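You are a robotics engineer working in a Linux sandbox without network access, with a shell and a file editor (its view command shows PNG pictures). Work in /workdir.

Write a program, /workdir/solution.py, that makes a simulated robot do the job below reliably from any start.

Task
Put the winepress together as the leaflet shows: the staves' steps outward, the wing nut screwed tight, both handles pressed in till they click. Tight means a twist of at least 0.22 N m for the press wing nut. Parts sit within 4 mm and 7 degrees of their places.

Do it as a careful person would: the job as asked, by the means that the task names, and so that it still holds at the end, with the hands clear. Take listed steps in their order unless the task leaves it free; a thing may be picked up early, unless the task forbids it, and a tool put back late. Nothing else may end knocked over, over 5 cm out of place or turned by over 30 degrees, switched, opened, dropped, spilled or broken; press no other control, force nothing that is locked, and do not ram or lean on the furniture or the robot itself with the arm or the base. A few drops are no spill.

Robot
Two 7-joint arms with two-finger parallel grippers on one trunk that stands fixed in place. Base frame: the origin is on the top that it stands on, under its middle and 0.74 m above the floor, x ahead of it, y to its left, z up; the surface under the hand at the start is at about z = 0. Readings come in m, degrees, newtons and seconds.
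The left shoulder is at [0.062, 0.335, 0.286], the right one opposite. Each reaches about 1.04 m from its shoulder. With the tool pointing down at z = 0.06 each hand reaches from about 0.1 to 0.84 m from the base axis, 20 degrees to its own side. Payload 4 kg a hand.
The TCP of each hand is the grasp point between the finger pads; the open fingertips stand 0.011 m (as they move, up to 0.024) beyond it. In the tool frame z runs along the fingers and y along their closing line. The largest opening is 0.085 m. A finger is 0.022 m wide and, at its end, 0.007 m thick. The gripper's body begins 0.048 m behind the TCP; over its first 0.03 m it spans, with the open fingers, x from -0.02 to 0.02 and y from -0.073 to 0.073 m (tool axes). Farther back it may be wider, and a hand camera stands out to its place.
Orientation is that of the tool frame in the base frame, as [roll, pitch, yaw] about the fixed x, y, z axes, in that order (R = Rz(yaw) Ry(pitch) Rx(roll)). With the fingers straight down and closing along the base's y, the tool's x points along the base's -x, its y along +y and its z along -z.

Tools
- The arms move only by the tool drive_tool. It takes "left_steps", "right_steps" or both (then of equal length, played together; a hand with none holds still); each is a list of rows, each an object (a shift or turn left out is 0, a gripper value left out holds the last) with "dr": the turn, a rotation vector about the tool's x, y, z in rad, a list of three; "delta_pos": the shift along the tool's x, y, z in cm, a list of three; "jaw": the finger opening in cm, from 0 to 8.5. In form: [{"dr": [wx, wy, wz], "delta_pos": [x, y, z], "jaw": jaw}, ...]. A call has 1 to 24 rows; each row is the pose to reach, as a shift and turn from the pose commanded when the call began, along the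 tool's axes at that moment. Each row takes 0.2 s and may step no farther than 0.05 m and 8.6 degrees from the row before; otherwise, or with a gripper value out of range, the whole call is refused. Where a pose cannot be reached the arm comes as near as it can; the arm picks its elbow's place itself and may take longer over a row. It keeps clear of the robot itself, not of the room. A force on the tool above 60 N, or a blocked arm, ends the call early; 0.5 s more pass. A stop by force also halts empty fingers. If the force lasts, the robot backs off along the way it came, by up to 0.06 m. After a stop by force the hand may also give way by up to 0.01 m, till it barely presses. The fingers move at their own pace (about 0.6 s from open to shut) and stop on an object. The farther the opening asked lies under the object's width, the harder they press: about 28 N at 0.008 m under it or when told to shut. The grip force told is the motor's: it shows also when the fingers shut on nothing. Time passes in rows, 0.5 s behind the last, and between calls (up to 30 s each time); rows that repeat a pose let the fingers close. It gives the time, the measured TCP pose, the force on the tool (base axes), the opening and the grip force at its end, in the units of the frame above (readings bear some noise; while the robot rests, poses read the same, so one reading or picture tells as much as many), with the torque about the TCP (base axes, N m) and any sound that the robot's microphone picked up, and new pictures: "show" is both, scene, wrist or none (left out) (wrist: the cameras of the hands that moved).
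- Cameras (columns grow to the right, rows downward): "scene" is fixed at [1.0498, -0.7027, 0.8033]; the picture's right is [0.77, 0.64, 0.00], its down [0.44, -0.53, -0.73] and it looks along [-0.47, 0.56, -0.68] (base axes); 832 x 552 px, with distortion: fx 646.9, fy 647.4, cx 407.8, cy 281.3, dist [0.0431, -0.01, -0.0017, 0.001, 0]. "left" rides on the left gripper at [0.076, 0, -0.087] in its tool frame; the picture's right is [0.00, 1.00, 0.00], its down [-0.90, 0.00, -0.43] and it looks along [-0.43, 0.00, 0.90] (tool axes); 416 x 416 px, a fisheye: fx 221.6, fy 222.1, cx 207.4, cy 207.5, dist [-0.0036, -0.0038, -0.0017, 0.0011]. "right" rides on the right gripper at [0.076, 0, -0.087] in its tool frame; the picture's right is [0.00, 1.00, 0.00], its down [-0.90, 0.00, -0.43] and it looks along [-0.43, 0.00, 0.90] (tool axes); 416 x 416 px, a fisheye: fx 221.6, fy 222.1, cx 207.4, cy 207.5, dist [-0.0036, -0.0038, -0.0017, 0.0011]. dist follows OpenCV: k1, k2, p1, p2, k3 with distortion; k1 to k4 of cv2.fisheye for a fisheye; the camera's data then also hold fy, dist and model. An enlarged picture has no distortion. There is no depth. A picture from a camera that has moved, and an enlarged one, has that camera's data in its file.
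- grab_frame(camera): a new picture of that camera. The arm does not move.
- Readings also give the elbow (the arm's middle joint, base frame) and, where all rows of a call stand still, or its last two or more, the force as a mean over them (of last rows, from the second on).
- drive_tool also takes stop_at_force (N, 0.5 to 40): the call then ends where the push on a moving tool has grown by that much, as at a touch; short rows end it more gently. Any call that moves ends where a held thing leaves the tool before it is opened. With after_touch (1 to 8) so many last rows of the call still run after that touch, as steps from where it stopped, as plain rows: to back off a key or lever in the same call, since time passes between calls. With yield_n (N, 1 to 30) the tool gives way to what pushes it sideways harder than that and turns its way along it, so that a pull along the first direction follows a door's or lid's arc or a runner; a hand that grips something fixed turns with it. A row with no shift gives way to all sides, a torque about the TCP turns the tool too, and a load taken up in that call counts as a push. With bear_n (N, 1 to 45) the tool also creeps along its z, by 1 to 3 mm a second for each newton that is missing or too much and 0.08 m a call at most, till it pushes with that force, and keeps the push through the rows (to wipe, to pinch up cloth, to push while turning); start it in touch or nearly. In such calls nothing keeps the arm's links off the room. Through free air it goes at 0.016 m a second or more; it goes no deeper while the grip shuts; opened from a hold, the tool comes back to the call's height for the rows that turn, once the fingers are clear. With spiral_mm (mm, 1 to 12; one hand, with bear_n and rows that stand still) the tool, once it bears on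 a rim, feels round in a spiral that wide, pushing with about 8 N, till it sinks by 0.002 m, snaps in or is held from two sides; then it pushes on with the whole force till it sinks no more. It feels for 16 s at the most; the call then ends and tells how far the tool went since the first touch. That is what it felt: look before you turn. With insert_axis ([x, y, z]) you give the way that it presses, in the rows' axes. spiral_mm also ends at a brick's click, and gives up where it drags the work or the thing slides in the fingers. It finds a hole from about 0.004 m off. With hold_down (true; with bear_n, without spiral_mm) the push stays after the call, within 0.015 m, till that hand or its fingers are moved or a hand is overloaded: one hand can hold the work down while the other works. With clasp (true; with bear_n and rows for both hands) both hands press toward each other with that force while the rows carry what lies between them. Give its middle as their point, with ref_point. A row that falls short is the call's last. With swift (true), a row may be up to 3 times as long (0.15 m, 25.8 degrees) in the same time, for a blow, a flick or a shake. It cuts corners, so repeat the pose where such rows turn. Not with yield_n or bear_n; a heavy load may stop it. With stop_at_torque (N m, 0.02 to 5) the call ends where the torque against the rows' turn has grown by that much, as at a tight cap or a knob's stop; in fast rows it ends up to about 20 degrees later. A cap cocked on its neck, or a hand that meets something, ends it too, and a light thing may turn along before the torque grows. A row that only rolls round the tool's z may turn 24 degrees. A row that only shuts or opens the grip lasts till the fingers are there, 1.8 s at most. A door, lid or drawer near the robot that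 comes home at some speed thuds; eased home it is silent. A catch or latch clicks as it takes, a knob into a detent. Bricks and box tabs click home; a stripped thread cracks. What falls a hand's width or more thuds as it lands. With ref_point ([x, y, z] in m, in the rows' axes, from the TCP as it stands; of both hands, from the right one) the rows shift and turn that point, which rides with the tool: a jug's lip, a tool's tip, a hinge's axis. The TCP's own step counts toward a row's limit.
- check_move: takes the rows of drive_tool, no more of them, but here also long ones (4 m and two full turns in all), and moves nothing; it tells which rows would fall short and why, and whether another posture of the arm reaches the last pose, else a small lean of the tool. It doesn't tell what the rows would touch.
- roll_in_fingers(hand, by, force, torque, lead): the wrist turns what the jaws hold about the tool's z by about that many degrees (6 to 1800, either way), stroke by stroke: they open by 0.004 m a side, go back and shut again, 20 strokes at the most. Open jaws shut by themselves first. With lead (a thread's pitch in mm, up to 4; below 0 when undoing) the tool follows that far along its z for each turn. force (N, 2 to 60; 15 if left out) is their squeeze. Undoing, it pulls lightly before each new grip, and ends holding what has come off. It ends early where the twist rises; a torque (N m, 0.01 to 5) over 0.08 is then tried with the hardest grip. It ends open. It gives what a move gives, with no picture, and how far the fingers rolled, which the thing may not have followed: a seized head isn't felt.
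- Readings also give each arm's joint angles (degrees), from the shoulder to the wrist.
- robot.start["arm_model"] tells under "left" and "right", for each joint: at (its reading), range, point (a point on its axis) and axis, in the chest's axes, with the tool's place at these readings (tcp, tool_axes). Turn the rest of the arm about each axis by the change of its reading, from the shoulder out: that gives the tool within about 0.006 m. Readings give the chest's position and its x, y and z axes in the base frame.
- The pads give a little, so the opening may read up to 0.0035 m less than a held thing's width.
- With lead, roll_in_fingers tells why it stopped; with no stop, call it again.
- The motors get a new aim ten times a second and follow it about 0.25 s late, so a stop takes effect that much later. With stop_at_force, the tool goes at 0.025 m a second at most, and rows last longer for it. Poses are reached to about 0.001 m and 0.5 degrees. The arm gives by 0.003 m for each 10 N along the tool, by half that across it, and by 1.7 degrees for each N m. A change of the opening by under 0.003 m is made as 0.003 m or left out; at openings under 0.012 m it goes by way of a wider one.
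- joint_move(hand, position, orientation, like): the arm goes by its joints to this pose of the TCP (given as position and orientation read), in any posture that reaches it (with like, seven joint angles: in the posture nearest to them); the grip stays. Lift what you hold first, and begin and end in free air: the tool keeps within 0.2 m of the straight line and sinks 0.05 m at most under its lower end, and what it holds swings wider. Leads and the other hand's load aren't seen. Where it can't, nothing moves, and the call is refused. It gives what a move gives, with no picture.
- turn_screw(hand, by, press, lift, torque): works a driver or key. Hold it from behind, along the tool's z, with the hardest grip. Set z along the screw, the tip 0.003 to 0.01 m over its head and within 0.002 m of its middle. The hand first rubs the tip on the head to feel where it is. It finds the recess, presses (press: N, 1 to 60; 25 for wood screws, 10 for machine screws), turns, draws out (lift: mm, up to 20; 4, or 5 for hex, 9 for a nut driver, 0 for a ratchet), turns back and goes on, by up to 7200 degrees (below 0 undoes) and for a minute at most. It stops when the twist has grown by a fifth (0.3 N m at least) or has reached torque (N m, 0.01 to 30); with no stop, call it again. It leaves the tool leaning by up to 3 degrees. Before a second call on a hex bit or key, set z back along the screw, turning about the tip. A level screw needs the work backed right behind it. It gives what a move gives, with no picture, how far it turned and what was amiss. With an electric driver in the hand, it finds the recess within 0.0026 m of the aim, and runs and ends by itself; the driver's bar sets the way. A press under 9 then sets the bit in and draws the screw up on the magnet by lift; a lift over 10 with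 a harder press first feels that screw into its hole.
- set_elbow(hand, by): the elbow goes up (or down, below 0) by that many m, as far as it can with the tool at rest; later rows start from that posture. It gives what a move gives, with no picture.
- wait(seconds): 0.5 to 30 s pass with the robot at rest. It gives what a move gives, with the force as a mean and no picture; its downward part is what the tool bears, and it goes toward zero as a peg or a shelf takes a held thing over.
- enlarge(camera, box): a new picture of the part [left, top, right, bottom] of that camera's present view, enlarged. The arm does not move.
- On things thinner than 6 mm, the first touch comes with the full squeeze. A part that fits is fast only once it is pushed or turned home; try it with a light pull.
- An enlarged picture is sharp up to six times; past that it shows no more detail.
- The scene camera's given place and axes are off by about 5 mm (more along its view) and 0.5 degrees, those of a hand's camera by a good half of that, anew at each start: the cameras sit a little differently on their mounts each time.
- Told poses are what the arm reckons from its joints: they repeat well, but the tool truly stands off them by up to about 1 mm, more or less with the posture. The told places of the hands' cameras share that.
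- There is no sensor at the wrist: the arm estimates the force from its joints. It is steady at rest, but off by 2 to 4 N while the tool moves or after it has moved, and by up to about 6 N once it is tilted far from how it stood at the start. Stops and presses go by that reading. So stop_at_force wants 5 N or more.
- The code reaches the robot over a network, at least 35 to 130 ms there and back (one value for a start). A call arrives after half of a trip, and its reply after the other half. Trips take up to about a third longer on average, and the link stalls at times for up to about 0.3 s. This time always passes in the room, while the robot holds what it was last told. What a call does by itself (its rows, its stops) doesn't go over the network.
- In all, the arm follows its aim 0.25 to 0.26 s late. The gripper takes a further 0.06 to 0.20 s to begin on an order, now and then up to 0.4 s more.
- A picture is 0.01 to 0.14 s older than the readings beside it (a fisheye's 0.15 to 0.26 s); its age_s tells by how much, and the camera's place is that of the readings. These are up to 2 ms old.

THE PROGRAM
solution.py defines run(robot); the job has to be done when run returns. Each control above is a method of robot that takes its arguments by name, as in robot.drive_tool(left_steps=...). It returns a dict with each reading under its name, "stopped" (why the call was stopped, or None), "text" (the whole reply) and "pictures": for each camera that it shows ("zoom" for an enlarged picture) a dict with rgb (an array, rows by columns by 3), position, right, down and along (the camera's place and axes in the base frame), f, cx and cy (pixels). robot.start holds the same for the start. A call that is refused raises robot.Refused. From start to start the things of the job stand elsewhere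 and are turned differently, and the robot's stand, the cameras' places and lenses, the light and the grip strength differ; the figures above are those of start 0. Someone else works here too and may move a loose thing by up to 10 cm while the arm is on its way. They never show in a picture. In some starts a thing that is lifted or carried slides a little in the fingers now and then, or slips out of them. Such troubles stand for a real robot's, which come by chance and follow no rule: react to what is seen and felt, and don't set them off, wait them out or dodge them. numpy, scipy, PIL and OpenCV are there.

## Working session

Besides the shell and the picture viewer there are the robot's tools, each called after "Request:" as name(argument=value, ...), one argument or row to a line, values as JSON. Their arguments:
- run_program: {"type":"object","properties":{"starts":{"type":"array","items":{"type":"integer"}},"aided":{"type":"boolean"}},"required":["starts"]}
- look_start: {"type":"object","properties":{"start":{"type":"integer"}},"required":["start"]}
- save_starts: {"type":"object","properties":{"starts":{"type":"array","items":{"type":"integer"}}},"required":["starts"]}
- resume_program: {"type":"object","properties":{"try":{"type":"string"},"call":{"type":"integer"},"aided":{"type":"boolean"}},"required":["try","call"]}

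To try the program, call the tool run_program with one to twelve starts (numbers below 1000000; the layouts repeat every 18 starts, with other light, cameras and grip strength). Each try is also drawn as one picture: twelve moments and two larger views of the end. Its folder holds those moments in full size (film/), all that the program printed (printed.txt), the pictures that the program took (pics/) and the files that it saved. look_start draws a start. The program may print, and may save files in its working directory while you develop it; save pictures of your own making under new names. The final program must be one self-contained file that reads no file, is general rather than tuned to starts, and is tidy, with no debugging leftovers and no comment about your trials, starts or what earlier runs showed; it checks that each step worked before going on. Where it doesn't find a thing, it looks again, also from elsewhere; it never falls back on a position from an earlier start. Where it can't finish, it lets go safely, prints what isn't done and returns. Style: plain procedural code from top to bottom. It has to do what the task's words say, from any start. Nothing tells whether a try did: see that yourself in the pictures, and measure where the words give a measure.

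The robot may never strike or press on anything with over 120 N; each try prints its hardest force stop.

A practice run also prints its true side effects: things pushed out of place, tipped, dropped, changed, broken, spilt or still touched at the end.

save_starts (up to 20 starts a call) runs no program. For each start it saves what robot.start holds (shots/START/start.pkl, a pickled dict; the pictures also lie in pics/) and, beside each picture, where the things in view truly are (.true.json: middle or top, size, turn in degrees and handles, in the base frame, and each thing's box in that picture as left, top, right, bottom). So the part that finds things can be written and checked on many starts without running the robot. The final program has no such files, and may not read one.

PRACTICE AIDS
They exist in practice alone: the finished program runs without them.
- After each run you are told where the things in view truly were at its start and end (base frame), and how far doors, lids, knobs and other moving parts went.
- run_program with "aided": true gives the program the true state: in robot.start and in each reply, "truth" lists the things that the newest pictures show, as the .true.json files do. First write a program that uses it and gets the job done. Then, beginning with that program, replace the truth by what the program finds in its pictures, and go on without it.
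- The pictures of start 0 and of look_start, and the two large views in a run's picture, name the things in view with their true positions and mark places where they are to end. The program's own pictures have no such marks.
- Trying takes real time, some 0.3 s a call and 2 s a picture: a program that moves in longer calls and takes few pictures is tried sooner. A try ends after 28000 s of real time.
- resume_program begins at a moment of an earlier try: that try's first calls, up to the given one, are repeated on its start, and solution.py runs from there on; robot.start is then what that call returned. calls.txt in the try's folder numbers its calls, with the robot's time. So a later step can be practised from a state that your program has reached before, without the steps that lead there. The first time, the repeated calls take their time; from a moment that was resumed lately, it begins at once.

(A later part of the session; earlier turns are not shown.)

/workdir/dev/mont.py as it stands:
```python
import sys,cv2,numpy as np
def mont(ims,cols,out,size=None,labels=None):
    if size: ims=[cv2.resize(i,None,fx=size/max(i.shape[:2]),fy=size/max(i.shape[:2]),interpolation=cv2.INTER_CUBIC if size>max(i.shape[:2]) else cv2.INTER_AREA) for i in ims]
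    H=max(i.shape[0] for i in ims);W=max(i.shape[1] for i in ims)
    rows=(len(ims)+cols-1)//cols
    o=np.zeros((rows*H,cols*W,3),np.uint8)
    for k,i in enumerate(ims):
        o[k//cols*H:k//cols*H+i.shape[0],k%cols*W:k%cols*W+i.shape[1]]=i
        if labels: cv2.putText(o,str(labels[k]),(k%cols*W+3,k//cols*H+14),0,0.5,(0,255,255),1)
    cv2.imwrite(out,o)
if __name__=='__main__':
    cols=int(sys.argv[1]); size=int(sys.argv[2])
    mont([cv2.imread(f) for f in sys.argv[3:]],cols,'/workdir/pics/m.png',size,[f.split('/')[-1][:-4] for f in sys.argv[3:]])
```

```bash
cd /workdir; cat dev/e_arm.py dev/f_find.py
```

```text
# ---------------------------------------------------------------- arms

HANDS = ('left', 'right')
OPEN = 0.085
DOWN = np.diag([1.0, -1.0, -1.0])
LINK = {}
READ = {}
ARM = {}
LENS = {}
WORLD = []


class Trouble(Exception):
    """A step did not work out."""


def other(hand):
    return HANDS[1 - HANDS.index(hand)]


def hand_for(point):
    return 'left' if point[1] > 0 else 'right'


def tool(hand):
    angles = READ[hand + '_orientation']
    return frame(READ[hand + '_position'], Rotation.from_euler('xyz', angles, degrees=True).as_matrix())


def opening(hand):
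    return READ[hand + '_opening']


def force(hand):
    return np.array(READ[hand + '_force'], float)


def act(control, **arguments):
    """Calls one of the robot's controls and keeps the readings and the held parts' poses up to date."""
    reply = getattr(LINK['robot'], control)(**arguments)
    READ.update(reply)
    for hand in HANDS:
        if ARM[hand]['held']:
            ARM[hand]['held']['pose'] = tool(hand) @ ARM[hand]['grip']
    return reply


def connect(robot):
    for store in (READ, WORLD):
        store.clear()
    LINK['robot'] = robot
    READ.update(robot.start)
    reset_mounts()
    for camera, picture in robot.start['pictures'].items():
        LENS[camera] = make_view(picture, camera)
    for hand in HANDS:
        shoulder = np.array(robot.start['arm_model'][hand]['point'][1]) + READ['chest position']
        ARM[hand] = dict(aim=tool(hand), held=None, grip=None, shoulder=shoulder,
                         eye=inverse(tool(hand)) @ LENS[hand]['told'])


def pointing(position, yaw, lean=(0, 0, 0)):
    """A tool pose: fingers down, the camera on the side given by yaw, then leaned by a turn vector."""
    return frame(position, turn(lean) @ turn(Z * yaw) @ DOWN)


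def wrist_of(pose):
    return pose[:3, 3] - 0.3095 * pose[:3, 2]


def bearing(hand, pose):
    return heading(wrist_of(pose) - ARM[hand]['shoulder'])


def yaw_and_lean(hand, pose):
    """The inverse of pointing, with the yaw that lies within the last joint's range."""
    lean = swing(-Z, pose[:3, 2])
    ahead = bearing(hand, pose)
    return ahead + wrap(heading(lean.T @ pose[:3, 0]) - ahead), turn_vector(lean)


def posture(hand, pose):
    """The joint angles (degrees) that reach a pose with the elbow up, and the arm's stretch."""
    span = wrist_of(pose) - ARM[hand]['shoulder']
    stretch, upper, fore = np.linalg.norm(span), 0.4208, 0.3143
    elbow = np.arccos(np.clip((stretch ** 2 - upper ** 2 - fore ** 2) / (2 * upper * fore), -1, 1))
    shoulder = angle_between(span, Z) - np.arctan2(fore * np.sin(elbow), upper + fore * np.cos(elbow))
    local = (turn(Z * heading(span)) @ turn(Y * (shoulder + elbow))).T @ pose[:3, :3]
    twist, bend = heading(local[:, 2]), angle_between(local[:, 2], Z)
    roll = wrap(heading((turn(Z * twist) @ turn(Y * bend)).T @ local[:, 0]) - np.pi)
    side = np.sign(ARM[hand]['shoulder'][1])
    return np.array([-side * heading(span), shoulder, 0, elbow, side * twist, bend, side * roll]) / DEG, stretch


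def strain(hand, pose):
    """How awkward a pose is for the arm: 0 is easy, 1 or more is out of reach."""
    angles, stretch = posture(hand, pose)
    return max(0, (stretch - 0.66) / 0.058, (0.33 - stretch) / 0.06, (angles[5] - 100) / 14, (35 - angles[5]) / 20,
               (abs(angles[4]) - 50) / 50, (abs(angles[6]) - 110) / 50)


def between(hand, start, goal, step=0.04, swivel=7.3 * DEG):
    """Poses along the straight way from start to goal, the goal included."""
    (yaw0, lean0), (yaw1, lean1) = yaw_and_lean(hand, start), yaw_and_lean(hand, goal)
    angle = abs(yaw1 - yaw0) + distance(lean0, lean1)
    count = int(max(1, np.ceil(distance(start[:3, 3], goal[:3, 3]) / step), np.ceil(angle / swivel)))
    return [pointing(start[:3, 3] + s * (goal[:3, 3] - start[:3, 3]), yaw0 + s * (yaw1 - yaw0),
                     lean0 + s * (lean1 - lean0)) for s in np.arange(1, count + 1) / count]


def rows_to(hand, poses):
    steps = [inverse(ARM[hand]['aim']) @ pose for pose in poses]
    return [dict(delta_pos=(100 * s[:3, 3]).tolist(), dr=turn_vector(s).tolist()) for s in steps]


def drive(hand, poses, jaw=None, **options):
    """Drives through the poses, in as many calls as it takes; gives the last reply."""
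    arm = ARM[hand]
    while True:
        batch, poses = poses[:24], poses[24:]
        rows = rows_to(hand, batch)
        if jaw is not None:
            rows[0]['jaw'] = float(np.clip(100 * jaw, 0, 8.5))
        reply = act('drive_tool', **{hand + '_steps': rows}, **options)
        arm['aim'] = tool(hand) if reply['stopped'] or 'bear_n' in options else batch[-1]
        if reply['stopped'] or not poses:
            return reply


def settle(hand):
    """In free air the tool stands where it was told to, so its reading mends the reckoned aim."""
    miss = inverse(ARM[hand]['aim']) @ tool(hand)
    far = np.linalg.norm(miss[:3, 3]) > 1.5 * MM or np.linalg.norm(turn_vector(miss)) > 0.8 * DEG
    share = 1.0 if far else 0.3
    ARM[hand]['aim'] = ARM[hand]['aim'] @ frame(share * miss[:3, 3], turn(share * turn_vector(miss)))


def go(hand, *goals, jaw=None, step=0.04):
    """Moves through free air along straight lines."""
    poses, start = [], ARM[hand]['aim']
    for goal in goals:
        poses += between(hand, start, goal, step)
        start = goal
    reply = drive(hand, poses + poses[-1:], jaw)
    settle(hand)
    if reply['stopped']:
        raise Trouble(f'the {hand} arm was stopped: {reply["stopped"]}')


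def set_jaw(hand, jaw):
    drive(hand, [ARM[hand]['aim']], jaw)


def swing_to(hand, pose):
    """Goes to a pose high over the table by the joints, into the elbow-up posture."""
    angles = Rotation.from_matrix(pose[:3, :3]).as_euler('xyz', degrees=True)
    act('joint_move', hand=hand, position=pose[:3, 3].tolist(), orientation=angles.tolist(),
        like=posture(hand, pose)[0].tolist())
    ARM[hand]['aim'] = tool(hand)


def home(hand):
    return pointing((0.46, np.sign(ARM[hand]['shoulder'][1]) * 0.32, 0.41), 0)


# ---------------------------------------------------------------- looking

def eye_of(camera, pose=None):
    """A camera's told pose, now or with its hand at the given pose."""
    if camera == 'scene':
        return LENS[camera]['told']
    return (tool(camera) if pose is None else pose) @ ARM[camera]['eye']


def aiming(hand, target, yaw, tilt, away):
    """The tool pose from which the hand's camera has the target in the middle of its picture."""
    pose = pointing((0, 0, 0), yaw, tilt * level(yaw + np.pi / 2))
    return shifted(pose, target - carry(eye_of(hand, pose), Z * away))


def robot_solids(camera):
    solids = []
    for hand in HANDS:
        boxes = hand_boxes(opening(hand))
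        solids += placed(boxes[:11] if hand == camera else boxes, tool(hand))
        joints = [ARM[hand]['shoulder'], np.array(READ[hand + '_elbow']), wrist_of(tool(hand))]
        for a, b in zip(joints[:-1], joints[1:]):
            solids.append(drum(50, -40, distance(a, b) / MM + 40, frame(a, swing(Z, b - a)), 8))
    return solids


def look(camera, points=None, margin=10 * MM):
    """A new view: the camera's whole picture, or the part around the points, enlarged."""
    if points is None:
        picture = act('grab_frame', camera=camera)['pictures'][camera]
        return make_view(picture, camera, robot_solids(camera))
    lens = dict(LENS[camera], told=eye_of(camera))
    around = np.vstack([np.atleast_2d(points) + s * margin * axis for axis in lens['told'][:3, :2].T for s in (1, -1)])
    uv, size = project(lens, around), np.array(lens['image'].shape[1::-1])
    low, high = np.clip(uv.min(0), 0, size), np.clip(uv.max(0), 0, size)
    half = np.minimum(max((high - low).max() / 2, 30), size / 2)
    middle = np.clip((low + high) / 2, half, size - half)
    picture = act('enlarge', camera=camera, box=[int(v) for v in np.r_[middle - half, middle + half]])['pictures']['zoom']
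    return make_view(picture, camera, robot_solids(camera))


def extent(body):
    """Points that span a body, in the base frame."""
    return carry(body['pose'], body['model']['edges'][::3, :3])


# ---------------------------------------------------------------- searching the table

WAYS = 8
TILE = 0.2
LAYER = 16 * MM
TILES = [np.array([x, y, 0]) for x in (0.3, 0.5, 0.7) for y in (-0.7, -0.5, -0.3, -0.1, 0.1, 0.3, 0.5)]
FLAT = np.array([5 * MM, 5 * MM, 1e-5, 1e-4, 1e-4, 0.2])
LOOSE = np.array([4 * MM, 4 * MM, 3 * MM, 0.1, 0.1, 0.2])
KIT = dict(stave=10, wide=1, narrow=1, plate=1, block=2, collar=1, nut=1, handle=2)
FITTED = []

# The ways a part can rest: its lean as a turn vector, and the range and step of its yaw, in degrees.
ERECT = (0, 0, 0)
USUAL = dict(stave=[(ERECT, 360, 15)], wide=[(ERECT, 180, 5)], narrow=[(ERECT, 180, 5)], plate=[(ERECT, 1, 1)],
             block=[(ERECT, 90, 10)], collar=[(ERECT, 1, 1)], nut=[(ERECT, 180, 6), ((0, 15, 0), 360, 8)],
             handle=[(ERECT, 1, 1), ((0, 84, 0), 360, 10)])
FALLEN = dict(stave=[(lean, 360, 5) for lean in ((0, -90, 0), (0, 95, 0), (90, 0, 0), (-90, 0, 0))],
              block=[((90, 0, 0), 180, 10)], handle=[((0, 65, 0), 360, 10), ((0, 103, 0), 360, 10)])


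def edge_maps(view, scale):
    """For each of a few directions, how much more edge a pixel has than its surroundings."""
    image = cv2.GaussianBlur(view['image'], (0, 0), max(0.4, 0.5 * MM * scale))
    light = image.mean(-1, keepdims=True) + 40
    gx, gy = (cv2.Sobel(image, cv2.CV_32F, k, 1 - k) / 8 / light for k in (1, 0))
    xx, yy, xy = (gx * gx).sum(-1), (gy * gy).sum(-1), (gx * gy).sum(-1)
    strength = np.sqrt(np.hypot(xx - yy, 2 * xy))
    strength = strength ** 2 / (strength ** 2 + 0.025 ** 2)
    way = 0.5 * np.arctan2(2 * xy, xx - yy) + np.pi / 2
    maps = []
    for k in range(WAYS):
        response = strength * np.cos(way - k * np.pi / WAYS) ** 8
        maps.append(cv2.GaussianBlur(response, (0, 0), max(0.6, 1.0 * MM * scale))
                    - cv2.GaussianBlur(response, (0, 0), max(3, 7 * MM * scale)))
    return np.array(maps, np.float32)


def lay_out(view, middle, grid, margin):
    """Prepares a view for matching round middle: its edge maps, to be laid on level planes."""
    scale = view['f'][0] / distance(camera_pose(view)[:3, 3], middle)
    pad = int(margin / grid)
    count = int(TILE / grid) + 1
    steps = (np.arange(count + 2 * pad) - pad - (count - 1) / 2) * grid
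    plane = middle + np.stack(np.broadcast_arrays(steps[:, None], steps[None], 0.0), -1)
    return dict(view=view, maps=edge_maps(view, scale), plane=plane, pad=pad, count=count, grid=grid,
                middle=middle, layers={})


def layer(sheet, height):
    key = round(height / MM)
    if key not in sheet['layers']:
        view = sheet['view']
        uv = project(view, sheet['plane'] + Z * height)
        inside = in_picture(view, uv)
        u, v = np.moveaxis(np.round(uv).astype(int) * inside[..., None], -1, 0)
        sheet['layers'][key] = sheet['maps'][:, v, u] * inside
    return sheet['layers'][key]


def match_over_tile(sheet, model, pose, floors):
    """How well a model, turned and raised as pose says, matches at each place of the tile."""
    view, count = sheet['view'], sheet['count']
    pose, eye = shifted(pose, sheet['middle']), camera_pose(view)[:3, 3]
    own_eye = carry(inverse(pose), eye)
    edges = outline(model, own_eye)
    edges = edges[np.random.RandomState(0).permutation(len(edges))[:220]]
    edges = edges[~hidden(edges[:, :3], own_eye, model['solids'])][:110]
    points, tangents = carry(pose, edges[:, :3]), edges[:, 3:] @ pose[:3, :3].T
    along = project(view, points + MM * tangents) - project(view, points)
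    ways = np.round(np.arctan2(along[:, 1], along[:, 0]) * WAYS / np.pi).astype(int) % WAYS
    weights = np.linalg.norm(np.cross(unit(points - eye), tangents), axis=1).astype(np.float32)
    heights = np.round(points[:, 2] / LAYER) * LAYER
    points = eye + (points - eye) * ((heights - eye[2]) / (points[:, 2] - eye[2]))[:, None]
    cells = np.round((points - sheet['middle'])[:, :2] / sheet['grid']).astype(int) + sheet['pad']
    total = np.zeros((len(floors), count, count), np.float32)
    for (i, j), height, way, weight in zip(cells, heights, ways, weights):
        if weight > 0.4 and 0 <= min(i, j) and max(i, j) <= 2 * sheet['pad']:
            for score, floor in zip(total, floors):
                score += layer(sheet, height + floor)[way, i:i + count, j:j + count]
    return total / max(np.sum(weights > 0.4), 12)


def match_poses(sheets, model, poses, floors):
    return np.array([np.mean([match_over_tile(s, model, pose, floors) for s in sheets], 0) for pose in poses])


def guesses(sheets, model, poses, floors, most):
    """The best few places of a model in a tile, as pairs of score and pose."""
    scores, sheet = match_poses(sheets, model, poses, floors), sheets[0]
    scores = scores.reshape(-1, *scores.shape[2:])
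    best = scores.max(0)
    peaks = np.argwhere(best >= cv2.dilate(best, np.ones((9, 9))))
    found = []
    for i, j in sorted(peaks, key=lambda p: -best[p[0], p[1]])[:most]:
        which, floor = divmod(scores[:, i, j].argmax(), len(floors))
        place = sheet['plane'][i + sheet['pad'], j + sheet['pad']] + Z * floors[floor]
        found.append((best[i, j], shifted(poses[which], place)))
    return found


def spins(stop, step, start=0):
    """Turns about z, in degrees, as poses."""
    return [upright((0, 0, 0), yaw * DEG) for yaw in np.arange(start, stop, step)]


def resting(kind, lean):
    """The pose of a part that lies on a level top over the origin, leaned by a turn vector in degrees."""
    pose, model = frame(rotation=turn(np.multiply(lean, DEG))), MODEL[kind]
    return shifted(pose, -np.r_[carry(pose, model['middle'])[:2], carry(pose, model['points'])[:, 2].min()])


def new_body(kind, pose, freedom=None):
    return dict(make_body(MODEL[kind], pose, freedom), kind=kind)


def known(*kinds):
    return [body for body in WORLD if body['kind'] in kinds]


def forget(body):
    WORLD[:] = [b for b in WORLD if b is not body]


def points_of(body):
    return carry(body['pose'], body['model']['points'])


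def middle_of(body):
    return carry(body['pose'], body['model']['middle'])


def overlapping(body):
    """Whether a body stands where a known thing already is."""
    for rival in known('stand', 'leaflet', 'tub', *KIT):
        apart = distance(middle_of(body), middle_of(rival))
        if apart < body['model']['radius'] + rival['model']['radius']:
            depth = min(gap(carry(inverse(a['pose']), points_of(b)), a['model']['solids'], 0.0)
                        for a, b in ((body, rival), (rival, body)))
            if depth < -4.5 * MM or apart < 12 * MM:
                return True
    return False


def merit(views, body):
    """How sure it is that a body is there: its support, less where little of it can be seen."""
    share, count = support(views, body, known('stand', 'leaflet', 'tub', *KIT))
    whole = len(views) * (len(body['model']['edges']) + 2 * len(body['model']['turned']))
    return share * min(1, count / (0.35 * whole))


def align_cameras(stand, views):
    """Works out the stand's pose and how the cameras sit on their mounts from views of the stand."""
    sheets = [lay_out(view, stand['pose'][:3, 3], 1.5 * MM, 0.12) for view in views]
    poses = spins(36, 3)
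    peaks = [match_poses([sheet], stand['model'], poses, [0]).max((1, 2, 3)) for sheet in sheets]
    pose = poses[np.sum(peaks, 0).argmax()]
    places = [guesses([sheet], stand['model'], [pose], [0], 1)[0][1][:3, 3] for sheet in sheets]
    stand['pose'] = shifted(pose, np.median(places, 0))
    for view, place in zip(views, places):
        view['nudge'][:3] = (stand['pose'][:3, 3] - place).clip(-0.02, 0.02) @ view['told'][:3, :3]
    fit(views, [stand], [3 * MM, 3 * MM, 2 * MM, 1.2 * MM, 1.2 * MM], cameras=tuple(MOUNT), nudged=True)


def face_spout(stand, views):
    """Turns the stand by whole sockets till its spout is where the views show it."""
    spout = frame((0, -92 * MM, 38 * MM), turn(X * 90 * DEG))
    turns = [dict(stand, pose=stand['pose'] @ spin) for spin in spins(360, 36)]
    stand['pose'] = max(turns, key=lambda s: support(views, new_body('spout', s['pose'] @ spout), [s])[0]
                        + 3 * support(views, s)[0])['pose']


def find_furnishings(views):
    """The mats, the leaflet and the tub, from each camera's whole picture."""
    found = {kind: [] for kind in ('mat', 'rack', 'leaflet', 'tub')}
    for middle in TILES:
        sheets = [lay_out(views[camera], middle, 4 * MM, 0.36) for camera in (hand_for(middle), 'scene')]
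        for kind in found:
            found[kind] += guesses(sheets, MODEL[kind], spins(13, 2, -12), [0], 2)
    for kind, places in found.items():
        bodies = [new_body(kind, pose, FLAT) for _, pose in sorted(places, key=lambda p: -p[0])[:5]]
        for body in bodies:
            fit(list(views.values()), [body], [8 * MM, 5 * MM, 3 * MM], WORLD)
        bodies = [b for b in bodies if all(distance(middle_of(b), middle_of(m)) > 0.15 for m in WORLD)]
        WORLD.extend(sorted([b for b in bodies if b['support'] > 0.4], key=lambda b: -b['support'])[:1])


def candidates(views, middle, kinds, fallen):
    """Parts of these kinds that may lie in the tile round middle, fitted to the views."""
    sheets = [lay_out(view, middle, 2 * MM, 0.11) for view in views]
    found = []
    for kind in kinds:
        for lean, period, step in USUAL[kind] + FALLEN.get(kind, []) * fallen:
            poses = [spin @ resting(kind, lean) for spin in spins(period, step)]
            for score, pose in guesses(sheets, MODEL[kind], poses, [0, MAT_TOP], 2 + kinds[kind]):
                body = dict(new_body(kind, pose, LOOSE), views=views, score=score)
                if score > 0.07 and not overlapping(body):
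                    fit(views, [body], [3 * MM, 2 * MM, 1.2 * MM], WORLD)
                    found.append(body)
    return found


def missing():
    counts = {kind: count - len(known(kind)) - FITTED.count(kind) for kind, count in KIT.items()}
    return {kind: count for kind, count in counts.items() if count > 0}


def admit(found, least):
    """Adds the most convincing candidates to the known things, as far as such parts are missing."""
    for body in found:
        body['merit'] = merit(body['views'], body) if body['support'] > 0.45 else 0
    for body in sorted(found, key=lambda b: -b['merit'] - b['score']):
        if body['merit'] + body['score'] > least and body['kind'] in missing() and not overlapping(body):
            WORLD.append(body)
```

```bash
cd /workdir; cat dev/x_dev.py dev/x12.py dev/lib.py; cat /tmp/t8.py; cat dev/build.py
```

```text
import pickle
np.set_printoptions(precision=2,suppress=True,linewidth=170)
SHOT=[0]
def draw(v,bodies,others=(),k=1.5):
    im=cv2.resize(np.clip(v['image'],0,255).astype('u1')[...,::-1],None,fx=k,fy=k,interpolation=cv2.INTER_CUBIC)
    for b in bodies:
        e=seen_edges(v,b,list(bodies)+list(others))
        if len(e)<4: continue
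        uv=project(v,carry(b['pose'],e[:,:3])); _,_,miss,clear,sc=match_edges(v,b['pose'],e,1.2*MM)
        for p,m,c,s in zip(uv,miss,clear,sc):
            cv2.circle(im,tuple(np.round((p+.5)*k-.5).astype(int)),1,(0,255,255) if c>.25 and abs(m)<max(.8*MM,1/s) else (255,0,255),-1)
    return im
def show(tag,views,bodies,others=()):
    for v in views:
        SHOT[0]+=1; cv2.imwrite(f'd{SHOT[0]:03d}_{tag}.jpg',draw(v,bodies,others))
def P(T): return f'{T[:3,3]*1000} {turn_vector(T)/DEG}'
def save(name): pickle.dump((MOUNT,ARM,WORLD,LENS),open('/workdir/dev/'+name+'.pkl','wb'))
def load(robot,name):
    m,a,w,l=pickle.load(open('/workdir/dev/'+name+'.pkl','rb')); LINK['robot']=robot; READ.update(robot.start)
    MOUNT.update(m); ARM.update(a); WORLD[:]=w; LENS.update(l)
def add(kind,pose,**kw):
    b=dict(make_body(MODEL[kind],pose,FLAT),kind=kind,**kw); WORLD.append(b); return b
def get(kind,k=0): return [b for b in WORLD if b['kind']==kind][k]
def held_freedom(hand,slack=1.0):
    T=tool(hand); b=ARM[hand]['held']; R=T[:3,:3]
    S=np.diag([1.5*MM*slack,0.7*MM,1.0*MM*slack,0.5*DEG,3*DEG*slack,0.7*DEG])
    r=b['pose'][:3,3]-T[:3,3]; J=np.block([[R,np.cross(R.T,r).T],[np.zeros((3,3)),R]])@S
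    return J@J.T
def rep(tag,h,r=None):
    d=tool(h)[:3,3]-ARM[h]['aim'][:3,3]
    print(tag,'t',READ['clock'],tool(h)[:3,3]*1000,'off',d*1000,'F',force(h),'T',READ[h+'_torque'],'o',opening(h),READ[h+'_grasp_force'],READ['stopped'],'|',' '.join(l for l in READ['text'].splitlines() if not l.startswith(('left_','right_','chest','clock','truth')))[:260])
def take(h,b,grip,jaw0,jaw1=0.0):
    T=b['pose']@inverse(grip); go(h,shifted(T,Z*.012),jaw=jaw0); go(h,T,step=.01); set_jaw(h,jaw1)
    ARM[h]['held']=b; ARM[h]['grip']=inverse(tool(h))@b['pose']; rep('took',h)
def inhand(h,cams,extra=(),slack=1,tag='in'):
    b=ARM[h]['held']; st=get('stand'); b['freedom']=held_freedom(h,slack); st['freedom']=np.array([2*MM,2*MM,.3*MM,1e-4,1e-4,.03])
    vs=[look(c,np.vstack([extent(b),*extra])) for c in cams]; p0=b['pose'].copy(); s0=st['pose'].copy()
    fit(vs,[b,st],[3*MM,2*MM,1.2*MM,1.2*MM],others=WORLD,nudged=True); ARM[h]['grip']=inverse(tool(h))@b['pose']
    print(tag,'part moved',P(inverse(p0)@b['pose']),round(b['support'],2),b['shown'],'stand',P(inverse(s0)@st['pose']),round(st['support'],2),st['shown'])
    show(tag,vs,[b,st],WORLD); return vs
def seat(k): return get('stand')['pose']@upright((0,0,0),k*36*DEG)@frame((SOCKET_RADIUS,0,SOCKET_FLOOR))
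import builtins
def print(*a,**k):
    with open('log.txt','a') as f: builtins.print(*a,**k,file=f)
def rep(tag,h,r=None):
    d=tool(h)[:3,3]-ARM[h]['aim'][:3,3]
    print(tag,'t',READ['clock'],tool(h)[:3,3]*1000,'F',force(h),'T',READ[h+'_torque'],'o',opening(h),READ[h+'_grasp_force'],'|',' '.join(l for l in READ['text'].splitlines() if not l.startswith(('left','right','chest','clock','truth')))[:300])

def refine(h,b,yaw=None,away=.26,free=None):
    mid=carry(b['pose'],b['model']['middle']); p=aiming(h,mid,bearing(h,pointing(mid,0)) if yaw is None else yaw,0,away)
    go(h,frame([*tool(h)[:2,3],.3],tool(h)[:3,:3]),frame([*p[:2,3],.3],p[:3,:3]),p)
    v=look(h,extent(b)); p0=b['pose'].copy(); b['freedom']=FLAT if free is None else free; fit([v],[b],[5*MM,3*MM,2*MM,1.2*MM],others=WORLD); print('seen',P(inverse(p0)@b['pose']),b['support']); show('see',[v],[b],WORLD)

def yaws(lo,hi,step): return [upright((0,0,0),a*DEG) for a in np.arange(lo,hi,step)]
def run(robot):
    connect(robot); t0=time.time()
    for h in HANDS:
        p=tool(h); drive(h,[shifted(p,Z*k/3*(.42-p[2,3])) for k in (1,2,3)])
    for h in HANDS: swing_to(h,home(h))
    whole={c:look(c) for c in ('left','right','scene')}; C=[]
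    for x in (.3,.5,.7):
        for y in (-.2,0,.2):
            C+=guesses([lay_out(v,np.array([x,y,0]),4*MM,.2) for v in whole.values()],'stand',yaws(0,36,12),[0],1)
    st=add('stand',max(C,key=lambda g:g[0])[1]); views=[look(c,extent(st),.02) for c in ('left','right','scene')]
    for v in views:
        best=None
        for a in (0,12,24):
            b=make_body(MODEL['stand'],st['pose']@upright((0,0,0),a*DEG),np.array([10*MM,10*MM,3*MM,1e-4,1e-4,.2])); fit([v],[b],[10*MM,6*MM,3*MM,2*MM,1.2*MM])
            if best is None or b['support']>best['support']: best=b
        print(v['camera'],P(best['pose']),best['support']); v['best']=best['pose']
    st['pose']=upright((*np.mean([v['best'][:2,3] for v in views[:2]],0),0),yaw_of(views[1]['best']))
    mid=st['pose'][:3,3]+Z*.07
    for h in ('left','right'):
        for yaw,tilt in ((-80,0),(0,-15),(0,15),(80,0)):
            p=aiming(h,mid,bearing(h,pointing(mid,0))+yaw*DEG,tilt*DEG,0.3)
            go(h,p); views.append(look(h,extent(st)))
        go(h,home(h))
    fit(views,[st],[10*MM,7*MM,5*MM,3*MM,2*MM,1.2*MM,1.2*MM],cameras=('left','right','scene'),nudged=True)
    print(P(st['pose']),st['support'],[round(support([v],st)[0],2) for v in views]); print([(h,MOUNT[h]['offset'][:3]*1000,MOUNT[h]['offset'][3:]/DEG) for h in MOUNT])
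    whole={c:look(c) for c in ('left','right','scene')}; tiles={}
    for x in (.3,.5,.7):
        for y in (-.5,-.3,-.1,.1,.3,.5):
            pts=[(x+i*.14,y+j*.14,0) for i in (1,-1) for j in (1,-1)]+[(x+i*.1,y+j*.1,.11) for i in (1,-1) for j in (1,-1)]
            tiles[x,y]=[look(c,pts,0) for c in ('left' if y>0 else 'right','scene')]
    for v in views+list(whole.values())+sum(tiles.values(),[]): v['image']=np.round(v['image']).astype('u1')
    pickle.dump((views,whole,tiles,MOUNT,st['pose'],ARM,LENS,{k:v for k,v in READ.items() if k!='pictures'}),open('survey.pkl','wb')); print('real',time.time()-t0,READ['clock'])
import sys,pickle,json,os; sys.path.insert(0,'/workdir/dev')
from mont import mont
exec(''.join(open('/workdir/dev/'+f+'.py').read() for f in ['a_geom','b_shapes','c_parts','d_fit','e_arm','f_find','g_plan','x_dev'] if os.path.exists('/workdir/dev/'+f+'.py')))
import builtins; print=builtins.print
def survey_data(k):
    o,_,a,r=pickle.load(open(f'/workdir/runs/020_start{k}/survey.pkl','rb'))
    for v in o.values(): v['image']=v['image'].astype('f')
    ARM.update(a); READ.update(r); reset_mounts(); return o
def ray(v,u,w):
    T=camera_pose(v); d=np.r_[(np.array([u,w])-v['c'])/v['f'],1.]
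    for _ in range(30): d[:2]+=(np.array([u,w])-pixels(v,d))/v['f']*(1 if v['lens']!='fisheye' else 1+d[:2]@d[:2]*.5)
    return T[:3,3],unit(T[:3,:3]@d)
def tri(*rays):
    A=sum(np.eye(3)-np.outer(d,d) for c,d in rays); b=sum((np.eye(3)-np.outer(d,d))@c for c,d in rays); p=np.linalg.solve(A,b); return p*1000,[round(np.linalg.norm(np.cross(p-c,d))*1000,1) for c,d in rays]
def onz(r,z): return (r[0]+r[1]*(z-r[0][2])/r[1][2])*1000
KS=(0,1,2,3,4,5,6,7,8,9,10,11,13,14,16,17)
def tiles_data(k):
    import glob
    cal,whole,tiles,m,sp,a,l,r=pickle.load(open(glob.glob(f'/workdir/runs/02[12]_start{k}/survey.pkl')[0],'rb'))
    for v in cal+list(whole.values())+sum(tiles.values(),[]): v['image']=v['image'].astype('f')
    ARM.update(a); READ.update(r); LENS.update(l); MOUNT.update(m); WORLD.clear(); return cal,whole,tiles,sp
def truth(k): return json.load(open(f'/workdir/shots/{k}/pics/000_scene.true.json'))['things']
def u8(v): return np.ascontiguousarray(np.clip(v['image'],0,255).astype('u1')[...,::-1])
def yaws(lo,hi,step): return [upright((0,0,0),a*DEG) for a in np.arange(lo,hi,step)]
def ready(k):
    cal,whole,tiles,sp=tiles_data(k); m,sp,nu=pickle.load(open('/workdir/dev/cals.pkl','rb'))[k]; MOUNT.update(m)
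    for v,n in zip(cal,nu): v['nudge']=n
    st=add('stand',sp); return cal,whole,tiles,st
exec(open('/workdir/dev/lib.py').read())
for k in map(int,sys.argv[1:]):
    cal,whole,tiles,st=ready(k); t0=time.time(); C=[]
    find_furnishings(whole); s=f'{k}: '+' '.join(f"{b['kind']} {np.round(b['pose'][:2,3]*1000)} {b['support']:.2f}" for b in WORLD[1:])
    m0=MOUNT['scene']['offset'].copy()
    print(k,end='')
    for (x,y),views in tiles.items(): C+=candidates(views,np.array([x,y,0]),dict(KIT),False)
    admit(C,.7); T=truth(k); A=known(*KIT); err=[]
    for b in A:
        d=min((distance(middle_of(b),t['centre']),t['name']) for t in T)
        if b['kind'] in('stave','plate','block','collar','wide'): err.append(d[0]*1000)
    for kind in KIT:
        rest=[b['merit']+b['score'] for b in C if b['kind']==kind and not any(distance(middle_of(b),middle_of(a))<.012 and a['kind']==kind for a in A)]
        print(f"  {kind} {[round(float(b['merit']+b['score']),2) for b in known(kind)][-2:]}/{max(rest,default=0):.2f}",[round(tilt_of(b['pose'])/DEG) for b in known(kind) if tilt_of(b['pose'])>.1] or '',end='')
    print(' missing',missing(),'err',round(np.mean(err),1),round(max(err),1),round(time.time()-t0),flush=True)
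    pickle.dump(([{n:v for n,v in b.items() if n not in('views','model')} for b in WORLD],MOUNT),open(f'/workdir/dev/world{k}.pkl','wb'))
    ims=[]
    for b in known('handle'):
        for v in b['views']:
            im=draw(v,[b],WORLD,3); c=((project(v,middle_of(b))+.5)*3).astype(int); im=cv2.copyMakeBorder(im,150,150,150,150,0); ims.append(im[c[1]:c[1]+300,c[0]:c[0]+300])
    mont(ims,4,f'/workdir/pics/h{k}.png',240,[k]*4)
import sys
parts=sys.argv[1:]
src=''.join(open('/workdir/dev/'+p+'.py').read() for p in parts)
open('/workdir/solution.py','w').write(src)
compile(src,'solution.py','exec'); print(len(src.splitlines()),'lines')
```

```bash
cd /workdir; for f in x3 x4 x5 x8 x9 x10; do echo "#### $f"; cat dev/$f.py; done; ls runs
```

```text
#### x3

def run(robot):
    load(robot,'s1'); h='right'; st=get('stand'); ARM[h]['aim']=tool(h)
    for n in range(4): get('stave',n)['pose']=seat(n)
    offs={4:(2.5,0),5:(0,2.5),6:(-2.5,0),7:(0,0),8:(0,0),9:(0,0)}
    for n in range(4,10):
        k=n; off=offs[n]; b=get('stave',n)
        grips=[inverse(pointing((-3.1*MM,0,105*MM),s*90*DEG)) for s in (1,-1)]
        grip=min(grips,key=lambda g:abs(posture(h,seat(k)@inverse(g))[0][6]))
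        T=b['pose']@inverse(grip); go(h,shifted(T,Z*.17),shifted(T,Z*.05),jaw=.03)
        v=look(h,extent(b)); p0=b['pose'].copy(); fit([v],[b],[4*MM,2*MM,1.2*MM],others=WORLD)
        take(h,b,grip,.03)
        G=seat(k)@inverse(ARM[h]['grip']); go(h,shifted(T,Z*.2),shifted(G,Z*.17),shifted(G,Z*.024)); print(READ['right_joint angles'],posture(h,tool(h))[0])
        inhand(h,[h,'scene'],[carry(seat(k),[(0,0,0),(-.03,.03,.016),(-.03,-.03,.016)])])
        G=seat(k)@frame((off[0]*MM,off[1]*MM,0))@inverse(ARM[h]['grip'])
        go(h,shifted(G,Z*.021)); print('  rel',P(inverse(seat(k))@b['pose']))
        drive(h,[shifted(G,Z*-3*MM)],stop_at_force=8); rep(f'z',h); print('  rel',P(inverse(seat(k))@b['pose']))
        if (inverse(seat(k))@b['pose'])[2,3]>.005:
            drive(h,[ARM[h]['aim']]*2,bear_n=10,spiral_mm=4); rep('spiral',h);print('  rel',P(inverse(seat(k))@b['pose']))
        ARM[h]['held']=None; set_jaw(h,.018); go(h,shifted(tool(h),Z*.14)); b['pose']=seat(k)
    go(h,home(h))
    save('s2')
#### x4

def refine(h,b,yaw=None,away=.26,free=None):
    mid=carry(b['pose'],b['model']['middle']); p=aiming(h,mid,bearing(h,pointing(mid,0)) if yaw is None else yaw,0,away)
    go(h,frame([*tool(h)[:2,3],.3],tool(h)[:3,:3]),frame([*p[:2,3],.3],p[:3,:3]),p)
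    v=look(h,extent(b)); p0=b['pose'].copy(); b['freedom']=FLAT if free is None else free; fit([v],[b],[5*MM,3*MM,2*MM,1.2*MM],others=WORLD); print('seen',P(inverse(p0)@b['pose']),b['support']); show('see',[v],[b],WORLD)
def run(robot):
    load(robot,'s2'); h='left'; st=get('stand')
    for kind,pose,z in (('wide',upright((.651,.173,.008),87*DEG),76),('narrow',upright((.4868,.291,.008),87*DEG),114)):
        b=add(kind,pose); refine(h,b)
        r=79 if kind=='wide' else 76.5
        goal=st['pose']@frame(Z*z*MM)
        opts=[(inverse(upright((0,0,0),a)@pointing((r*MM,0,26.5*MM),0)),goal@upright((0,0,0),c)) for a in (0,np.pi) for c in (0,np.pi)]
        grip,goal=min(opts,key=lambda o:strain(h,b['pose']@inverse(o[0]))+strain(h,o[1]@inverse(o[0])))
        T=b['pose']@inverse(grip); go(h,shifted(T,Z*.1),jaw=.035); take(h,b,grip,.035)
        go(h,shifted(T,Z*.03)); rep('lifted',h)
        b['freedom']=held_freedom(h,2); vs=[look(c,extent(b)) for c in (h,'scene')]; p0=b['pose'].copy(); fit(vs,[b],[8*MM,5*MM,3*MM,1.2*MM],others=WORLD); show('lift',vs,[b],WORLD); print('droop',P(inverse(p0)@b['pose']),b['support']); ARM[h]['grip']=inverse(tool(h))@b['pose']
        G=goal@inverse(ARM[h]['grip']); top=(190-z)*MM
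        go(h,shifted(T,Z*.2),shifted(G,Z*top),shifted(G,Z*(142-z)*MM)); rep('hover',h); print(READ['left_joint angles'])
        inhand(h,[h,'scene'],[extent(st)]); G=st['pose']@upright(Z*z*MM,round(wrap(yaw_of(goal)-yaw_of(st['pose']))/np.pi)*np.pi)@inverse(ARM[h]['grip']); goal=G@ARM[h]['grip']
        go(h,shifted(G,Z*(140-z)*MM))
        drive(h,between(h,ARM[h]['aim'],shifted(G,Z*-2*MM),.02),stop_at_force=6); rep('down',h); print('  rel',P(inverse(goal)@b['pose']))
        inhand(h,[h,'scene'],[extent(st)]); print('  rel',P(inverse(goal)@b['pose']))
        ARM[h]['held']=None; set_jaw(h,.03); rep('open',h); go(h,shifted(tool(h),Z*.13))
        vs=[look(c,extent(b)) for c in (h,'scene')]; b['freedom']=np.array([3*MM]*3+[.05]*3); fit(vs,[b],[3*MM,1.2*MM],others=WORLD); show('end',vs,[b],WORLD); print('end',P(inverse(goal)@b['pose']),b['support'])
    go(h,home(h))
    save('s3')
#### x5

def run(robot):
    load(robot,'s3'); h='right'; st=get('stand')
    for kind,pose,z,tip,w,off in (('plate',upright((.459,-.47,.008)),54,36,30,0),('block',upright((.487,-.382,.008),106*DEG),99,12,44,1.5),('block',upright((.515,-.257,.008),90*DEG),124,8,44,2.5),('collar',upright((.417,-.289,.008)),149,1.5,38,0)):
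        b=add(kind,pose); refine(h,b)
        goal=st['pose']@frame(Z*z*MM)
        opts=[(inverse(pointing((0,0,tip*MM+fingertip(w*MM)),a*90*DEG)),goal@upright((0,0,0),c*90*DEG)) for a in range(4) for c in range(4)]
        grip,goal=min(opts,key=lambda o:abs(posture(h,b['pose']@inverse(o[0]))[0][6])+abs(posture(h,o[1]@inverse(o[0]))[0][6]))
        T=b['pose']@inverse(grip); go(h,shifted(T,Z*.1),jaw=w*MM+.016); take(h,b,grip,w*MM+.016)
        G=goal@inverse(ARM[h]['grip']); yaw=yaw_of(inverse(st['pose'])@goal)
        go(h,shifted(T,Z*.22),shifted(G,Z*(230-z)*MM),shifted(G,Z*(182-z)*MM)); rep('hover',h)
        inhand(h,[h,'scene'],[extent(st)]); goal=st['pose']@upright(Z*z*MM,yaw); G=shifted(goal,X*off*MM)@inverse(ARM[h]['grip'])
        go(h,shifted(G,Z*(180-z)*MM)); print('  rel',P(inverse(goal)@b['pose']))
        low=max(-2*MM,SPINDLE_TOP+3*MM-47*MM-G[2,3])
        drive(h,between(h,ARM[h]['aim'],shifted(G,Z*low),.02),stop_at_force=6); rep('down',h); print('  rel',P(inverse(goal)@b['pose']))
        if b['pose'][2,3]>.17:
            drive(h,[ARM[h]['aim']]*2,bear_n=8,spiral_mm=4); rep('spiral',h);print('  rel',P(inverse(goal)@b['pose']))
            drive(h,between(h,ARM[h]['aim'],frame([*ARM[h]['aim'][:2,3],G[2,3]+low],G[:3,:3]),.02),stop_at_force=6); rep('down',h); print('  rel',P(inverse(goal)@b['pose']))
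        ARM[h]['held']=None; set_jaw(h,w*MM+.008); rep('open',h); go(h,shifted(tool(h),Z*.11)); b['pose']=goal
        vs=[look(c,extent(b)) for c in (h,'scene')]; b['freedom']=np.array([3*MM]*3+[.05]*3); fit(vs,[b],[3*MM,1.2*MM],others=WORLD); show('end',vs,[b],WORLD); print('end',P(inverse(goal)@b['pose']),b['support'],b['shown'])
    go(h,home(h))
    save('s4')
#### x8

def run(robot):
    load(robot,'s5'); h='left'; st=get('stand'); b=get('nut'); ARM[h]['aim']=tool(h)
    ax=b['pose'][:2,3]; ahead=bearing(h,tool(h)); go(h,shifted(tool(h),Z*.03))
    for th,stp in ((.2,10),(.25,10),(.3,10),(.35,10),(.2,3),(.25,3),(.3,3)):
        out=[]
        for k in range(4):
            A=pointing((*ax,.225),ahead+90*DEG-k*20*DEG*(stp<5)); go(h,A); r=drive(h,[A@frame((0,0,0),turn(Z*k*stp*DEG)) for k in range(1,18)],stop_at_torque=th)
            out.append((round(wrap(yaw_of(A)-yaw_of(tool(h))-1.5)/DEG+86),bool(r['stopped']),READ[h+'_torque'][2]))
        print('air',th,stp,out)
    for n in range(14):
        y=ahead+90*DEG+wrap(yaw_of(b['pose'])-ahead-90*DEG,np.pi)
        if y>ahead+150*DEG: y-=np.pi
        A=pointing((*ax,b['pose'][2,3]+.0265),y); go(h,frame([*ax,A[2,3]+.02],tool(h)[:3,:3]),shifted(A,Z*.02),A); set_jaw(h,0); rep('grip',h)
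        ARM[h]['held']=b; ARM[h]['grip']=inverse(tool(h))@b['pose']
        if opening(h)<.03: break
        total=min(np.pi-.01,y-ahead+91*DEG)
        rows=[A@frame(Z*k/18*total/np.pi*MM,turn(Z*k/18*total)) for k in range(1,19)]
        r=drive(h,rows,stop_at_torque=.6); rep(f'stroke{n}',h); turned=wrap(yaw_of(A)-yaw_of(tool(h))-np.pi/2)/DEG+90
        ARM[h]['held']=None; set_jaw(h,.044)
        v=[look(h,extent(b)),look('scene',extent(st))]; b['freedom']=np.array([1*MM,1*MM,2*MM,.01,.01,.05]); fit(v,[b,st],[2*MM,1.2*MM],others=WORLD,nudged=True); print('  turned',round(turned),P(inverse(st['pose'])@b['pose']),round(b['support'],2),round(yaw_of(st['pose'])/DEG,1),round(st['support'],2),READ[h+'_torque'])
        if b['pose'][2,3]<.1605 and r['stopped'] or st['support']<.6: break
    show('end',v,[b,st],WORLD)
    save('s6')
#### x9

def run(robot):
    load(robot,'s6'); h='left'; st=get('stand'); b=get('nut'); ARM[h]['aim']=tool(h)
    def see():
        v=[look(h,extent(b)),look('scene',extent(st))]; best=None
        for d in (0,-12,12,24,-24):
            c=dict(b,pose=b['pose']@upright((0,0,0),d*DEG),freedom=np.array([1*MM,1*MM,1*MM,.01,.01,.2])); fit(v,[c],[4*MM,2*MM,1.2*MM],others=[w for w in WORLD if w is not b])
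            if best is None or c['support']>best['support']: best=c
            if c['support']>.85: break
        b['pose']=best['pose']; fit(v,[st],[5*MM,2*MM,1.2*MM],others=WORLD)
        print('   nut',round(yaw_of(b['pose'])/DEG,1),round(b['pose'][2,3]*1000,2),round(best['support'],2),'stand',round(yaw_of(st['pose'])/DEG,1),st['pose'][:2,3]*1000,round(st['support'],2),'tool',round(yaw_of(tool(h))/DEG,1))
    see(); ax=b['pose'][:2,3]; ahead=bearing(h,tool(h)); y=ahead+20*DEG+wrap(yaw_of(b['pose'])-ahead-20*DEG,np.pi)
    A=pointing((*ax,b['pose'][2,3]+.0265),y); go(h,shifted(tool(h),Z*.02),shifted(A,Z*.02),A); set_jaw(h,0); see()
    for k in range(1,17):
        out=[]
        for j in (2,1,0):
            r=drive(h,[A@frame((0,0,0),turn(Z*(3*k-j)*DEG))]*3); out.append(r[h+'_torque'][2])
            extra=[l for l in r['text'].splitlines() if not l.startswith(('left','right','chest','clock','truth'))]
            if extra: out.append(extra)
        print(3*k,out,force(h),opening(h))
        if k%2==0: see()
    set_jaw(h,.046); rep('open',h); see()
#### x10

def lying(tip,yaw):
    z=level(yaw)*np.cos(5*DEG)+Z*np.sin(5*DEG); y=unit(np.cross(z,Z)); return frame(tip,np.column_stack([np.cross(y,z),y,z]))
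def hgrip(phi,at,beyond,flip):
    R=turn(Y*phi)@turn(Z*flip)@DOWN
    return inverse(frame(Z*at+R[:,2]*(beyond-fingertip(.022)),R))
def see(h,b):
    v=look(h,extent(b)); p0=b['pose'].copy(); b['freedom']=np.array([4*MM,4*MM,.3*MM,.02,.02,.2]); fit([v],[b],[5*MM,3*MM,2*MM,1.2*MM],others=WORLD); print('seen',P(inverse(p0)@b['pose']),b['support']); show('see',[v],[b],WORLD)
    b['pose']=lying(b['pose'][:3,3],heading(b['pose'][:3,2]))
def run(robot):
    load(robot,'s6'); h='left'; st=get('stand'); nut=get('nut'); ARM[h]['aim']=tool(h)
    d=upright((.5331,-.080,0),-138*DEG)@inverse(st['pose'])
    for w in WORLD: w['pose']=d@w['pose']
    nut['pose']=upright((.5331,-.08,.1583),-7.1*DEG)
    go(h,shifted(tool(h),Z*.08))
    for tip,yaw,side,alpha in (((.426,.1593,.0158),18,1,50),((.542,.1853,.0158),180,-1,35)):
        b=add('handle',lying(tip,yaw*DEG))
        grip=min([hgrip(85*DEG,36*MM,9*MM,f) for f in (0,np.pi)],key=lambda g:abs(posture(h,b['pose']@inverse(g))[0][6]))
        T=b['pose']@inverse(grip); go(h,shifted(T,Z*.25),shifted(T,Z*.07),jaw=.036); see(h,b); take(h,b,grip,.036)
        G=lying((.6,.22,.0158),90*DEG)@inverse(ARM[h]['grip']); go(h,shifted(tool(h),Z*.04),shifted(G,Z*.04),shifted(G,Z*.003))
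        drive(h,[G],stop_at_force=5); ARM[h]['held']=None; set_jaw(h,.04); go(h,shifted(G,Z*.07)); see(h,b); see(h,b)
        grip=min([hgrip((85-alpha)*DEG,34*MM,(9.5-11*np.sin(alpha*DEG))/np.cos(alpha*DEG)*MM,f) for f in (0,np.pi)],key=lambda g:-(b['pose']@inverse(g))[2,0])
        T=b['pose']@inverse(grip); go(h,shifted(T,Z*.07)); print(READ['left_joint angles'],posture(h,tool(h))); see(h,b); take(h,b,grip,.04)
        hole=carry(nut['pose'],(side*.046,0,.0158))
        goal=min([upright(hole,a*30*DEG) for a in range(12)],key=lambda g:strain(h,g@inverse(grip))+abs(posture(h,g@inverse(grip))[0][6])/1000)
        G=goal@inverse(ARM[h]['grip']); go(h,shifted(T,Z*.24),shifted(G,Z*.05),shifted(G,Z*.006)); print(READ['left_joint angles'],posture(h,tool(h)))
        b['freedom']=held_freedom(h,2); nut['freedom']=np.array([2*MM,2*MM,.5*MM,1e-3,1e-3,.03]); p0=b['pose'].copy()
        vs=[look(c,np.vstack([extent(b),extent(nut)])) for c in (h,'scene')]; fit(vs,[b,nut],[4*MM,2*MM,1.2*MM,1.2*MM],others=WORLD,nudged=True); show('in',vs,[b,nut],WORLD); print('in',P(inverse(p0)@b['pose']),b['support'],nut['support'])
        ARM[h]['grip']=inverse(tool(h))@b['pose']; hole=carry(nut['pose'],(side*.046,0,.0158)); goal=frame(hole,goal[:3,:3]); G=goal@inverse(ARM[h]['grip'])
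        go(h,shifted(G,Z*.003)); drive(h,[shifted(G,Z*-.012)],stop_at_force=7); rep('set',h); print(P(inverse(goal)@b['pose']))
        ARM[h]['held']=None; set_jaw(h,.036); go(h,tool(h)@frame(Z*-.04)); 
        def status(tag):
            b['freedom']=np.array([1*MM,1*MM,4*MM,.05,.05,.05]); vs=[look(c,np.vstack([extent(b),extent(nut)])) for c in (h,'scene')]; fit(vs,[b,nut],[4*MM,2*MM,1.2*MM,1.2*MM],others=WORLD,nudged=True); show(tag,vs,[b,nut],WORLD); print(tag,P(inverse(nut['pose'])@b['pose']),b['support'],nut['support'],P(nut['pose']))
        status('stood')
        top=carry(b['pose'],Z*53.5*MM); A=pointing(top+Z*(fingertip(0)+4*MM),bearing(h,pointing(top,0)))
        go(h,shifted(tool(h),Z*.05),shifted(A,Z*.02),A,jaw=0); set_jaw(h,0)
        for k in range(2,26):
            r=drive(h,[shifted(A,Z*-k*MM)]*3); rep(f'press{k}',h)
            if force(h)[2]>42 or r['stopped']: break
        go(h,shifted(A,Z*.03),jaw=.05); status('end')
        go(h,shifted(A,Z*.06))
    save('s7')
002_start0
003_start0
004_start0
005_start0
006_start0
007_start0
008_start0
009_start0
010_start0
011_start0
012_start0
013_start0
014_start0
015_start0
016_start0
017_start0
018_start0
019_start0
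020_start0
020_start13
020_start16
020_start17
020_start2
020_start3
020_start7
020_start9
021_start0
021_start1
021_start10
021_start11
021_start2
021_start3
021_start4
021_start5
021_start6
021_start7
021_start8
021_start9
022_start13
022_start14
022_start16
022_start17
```

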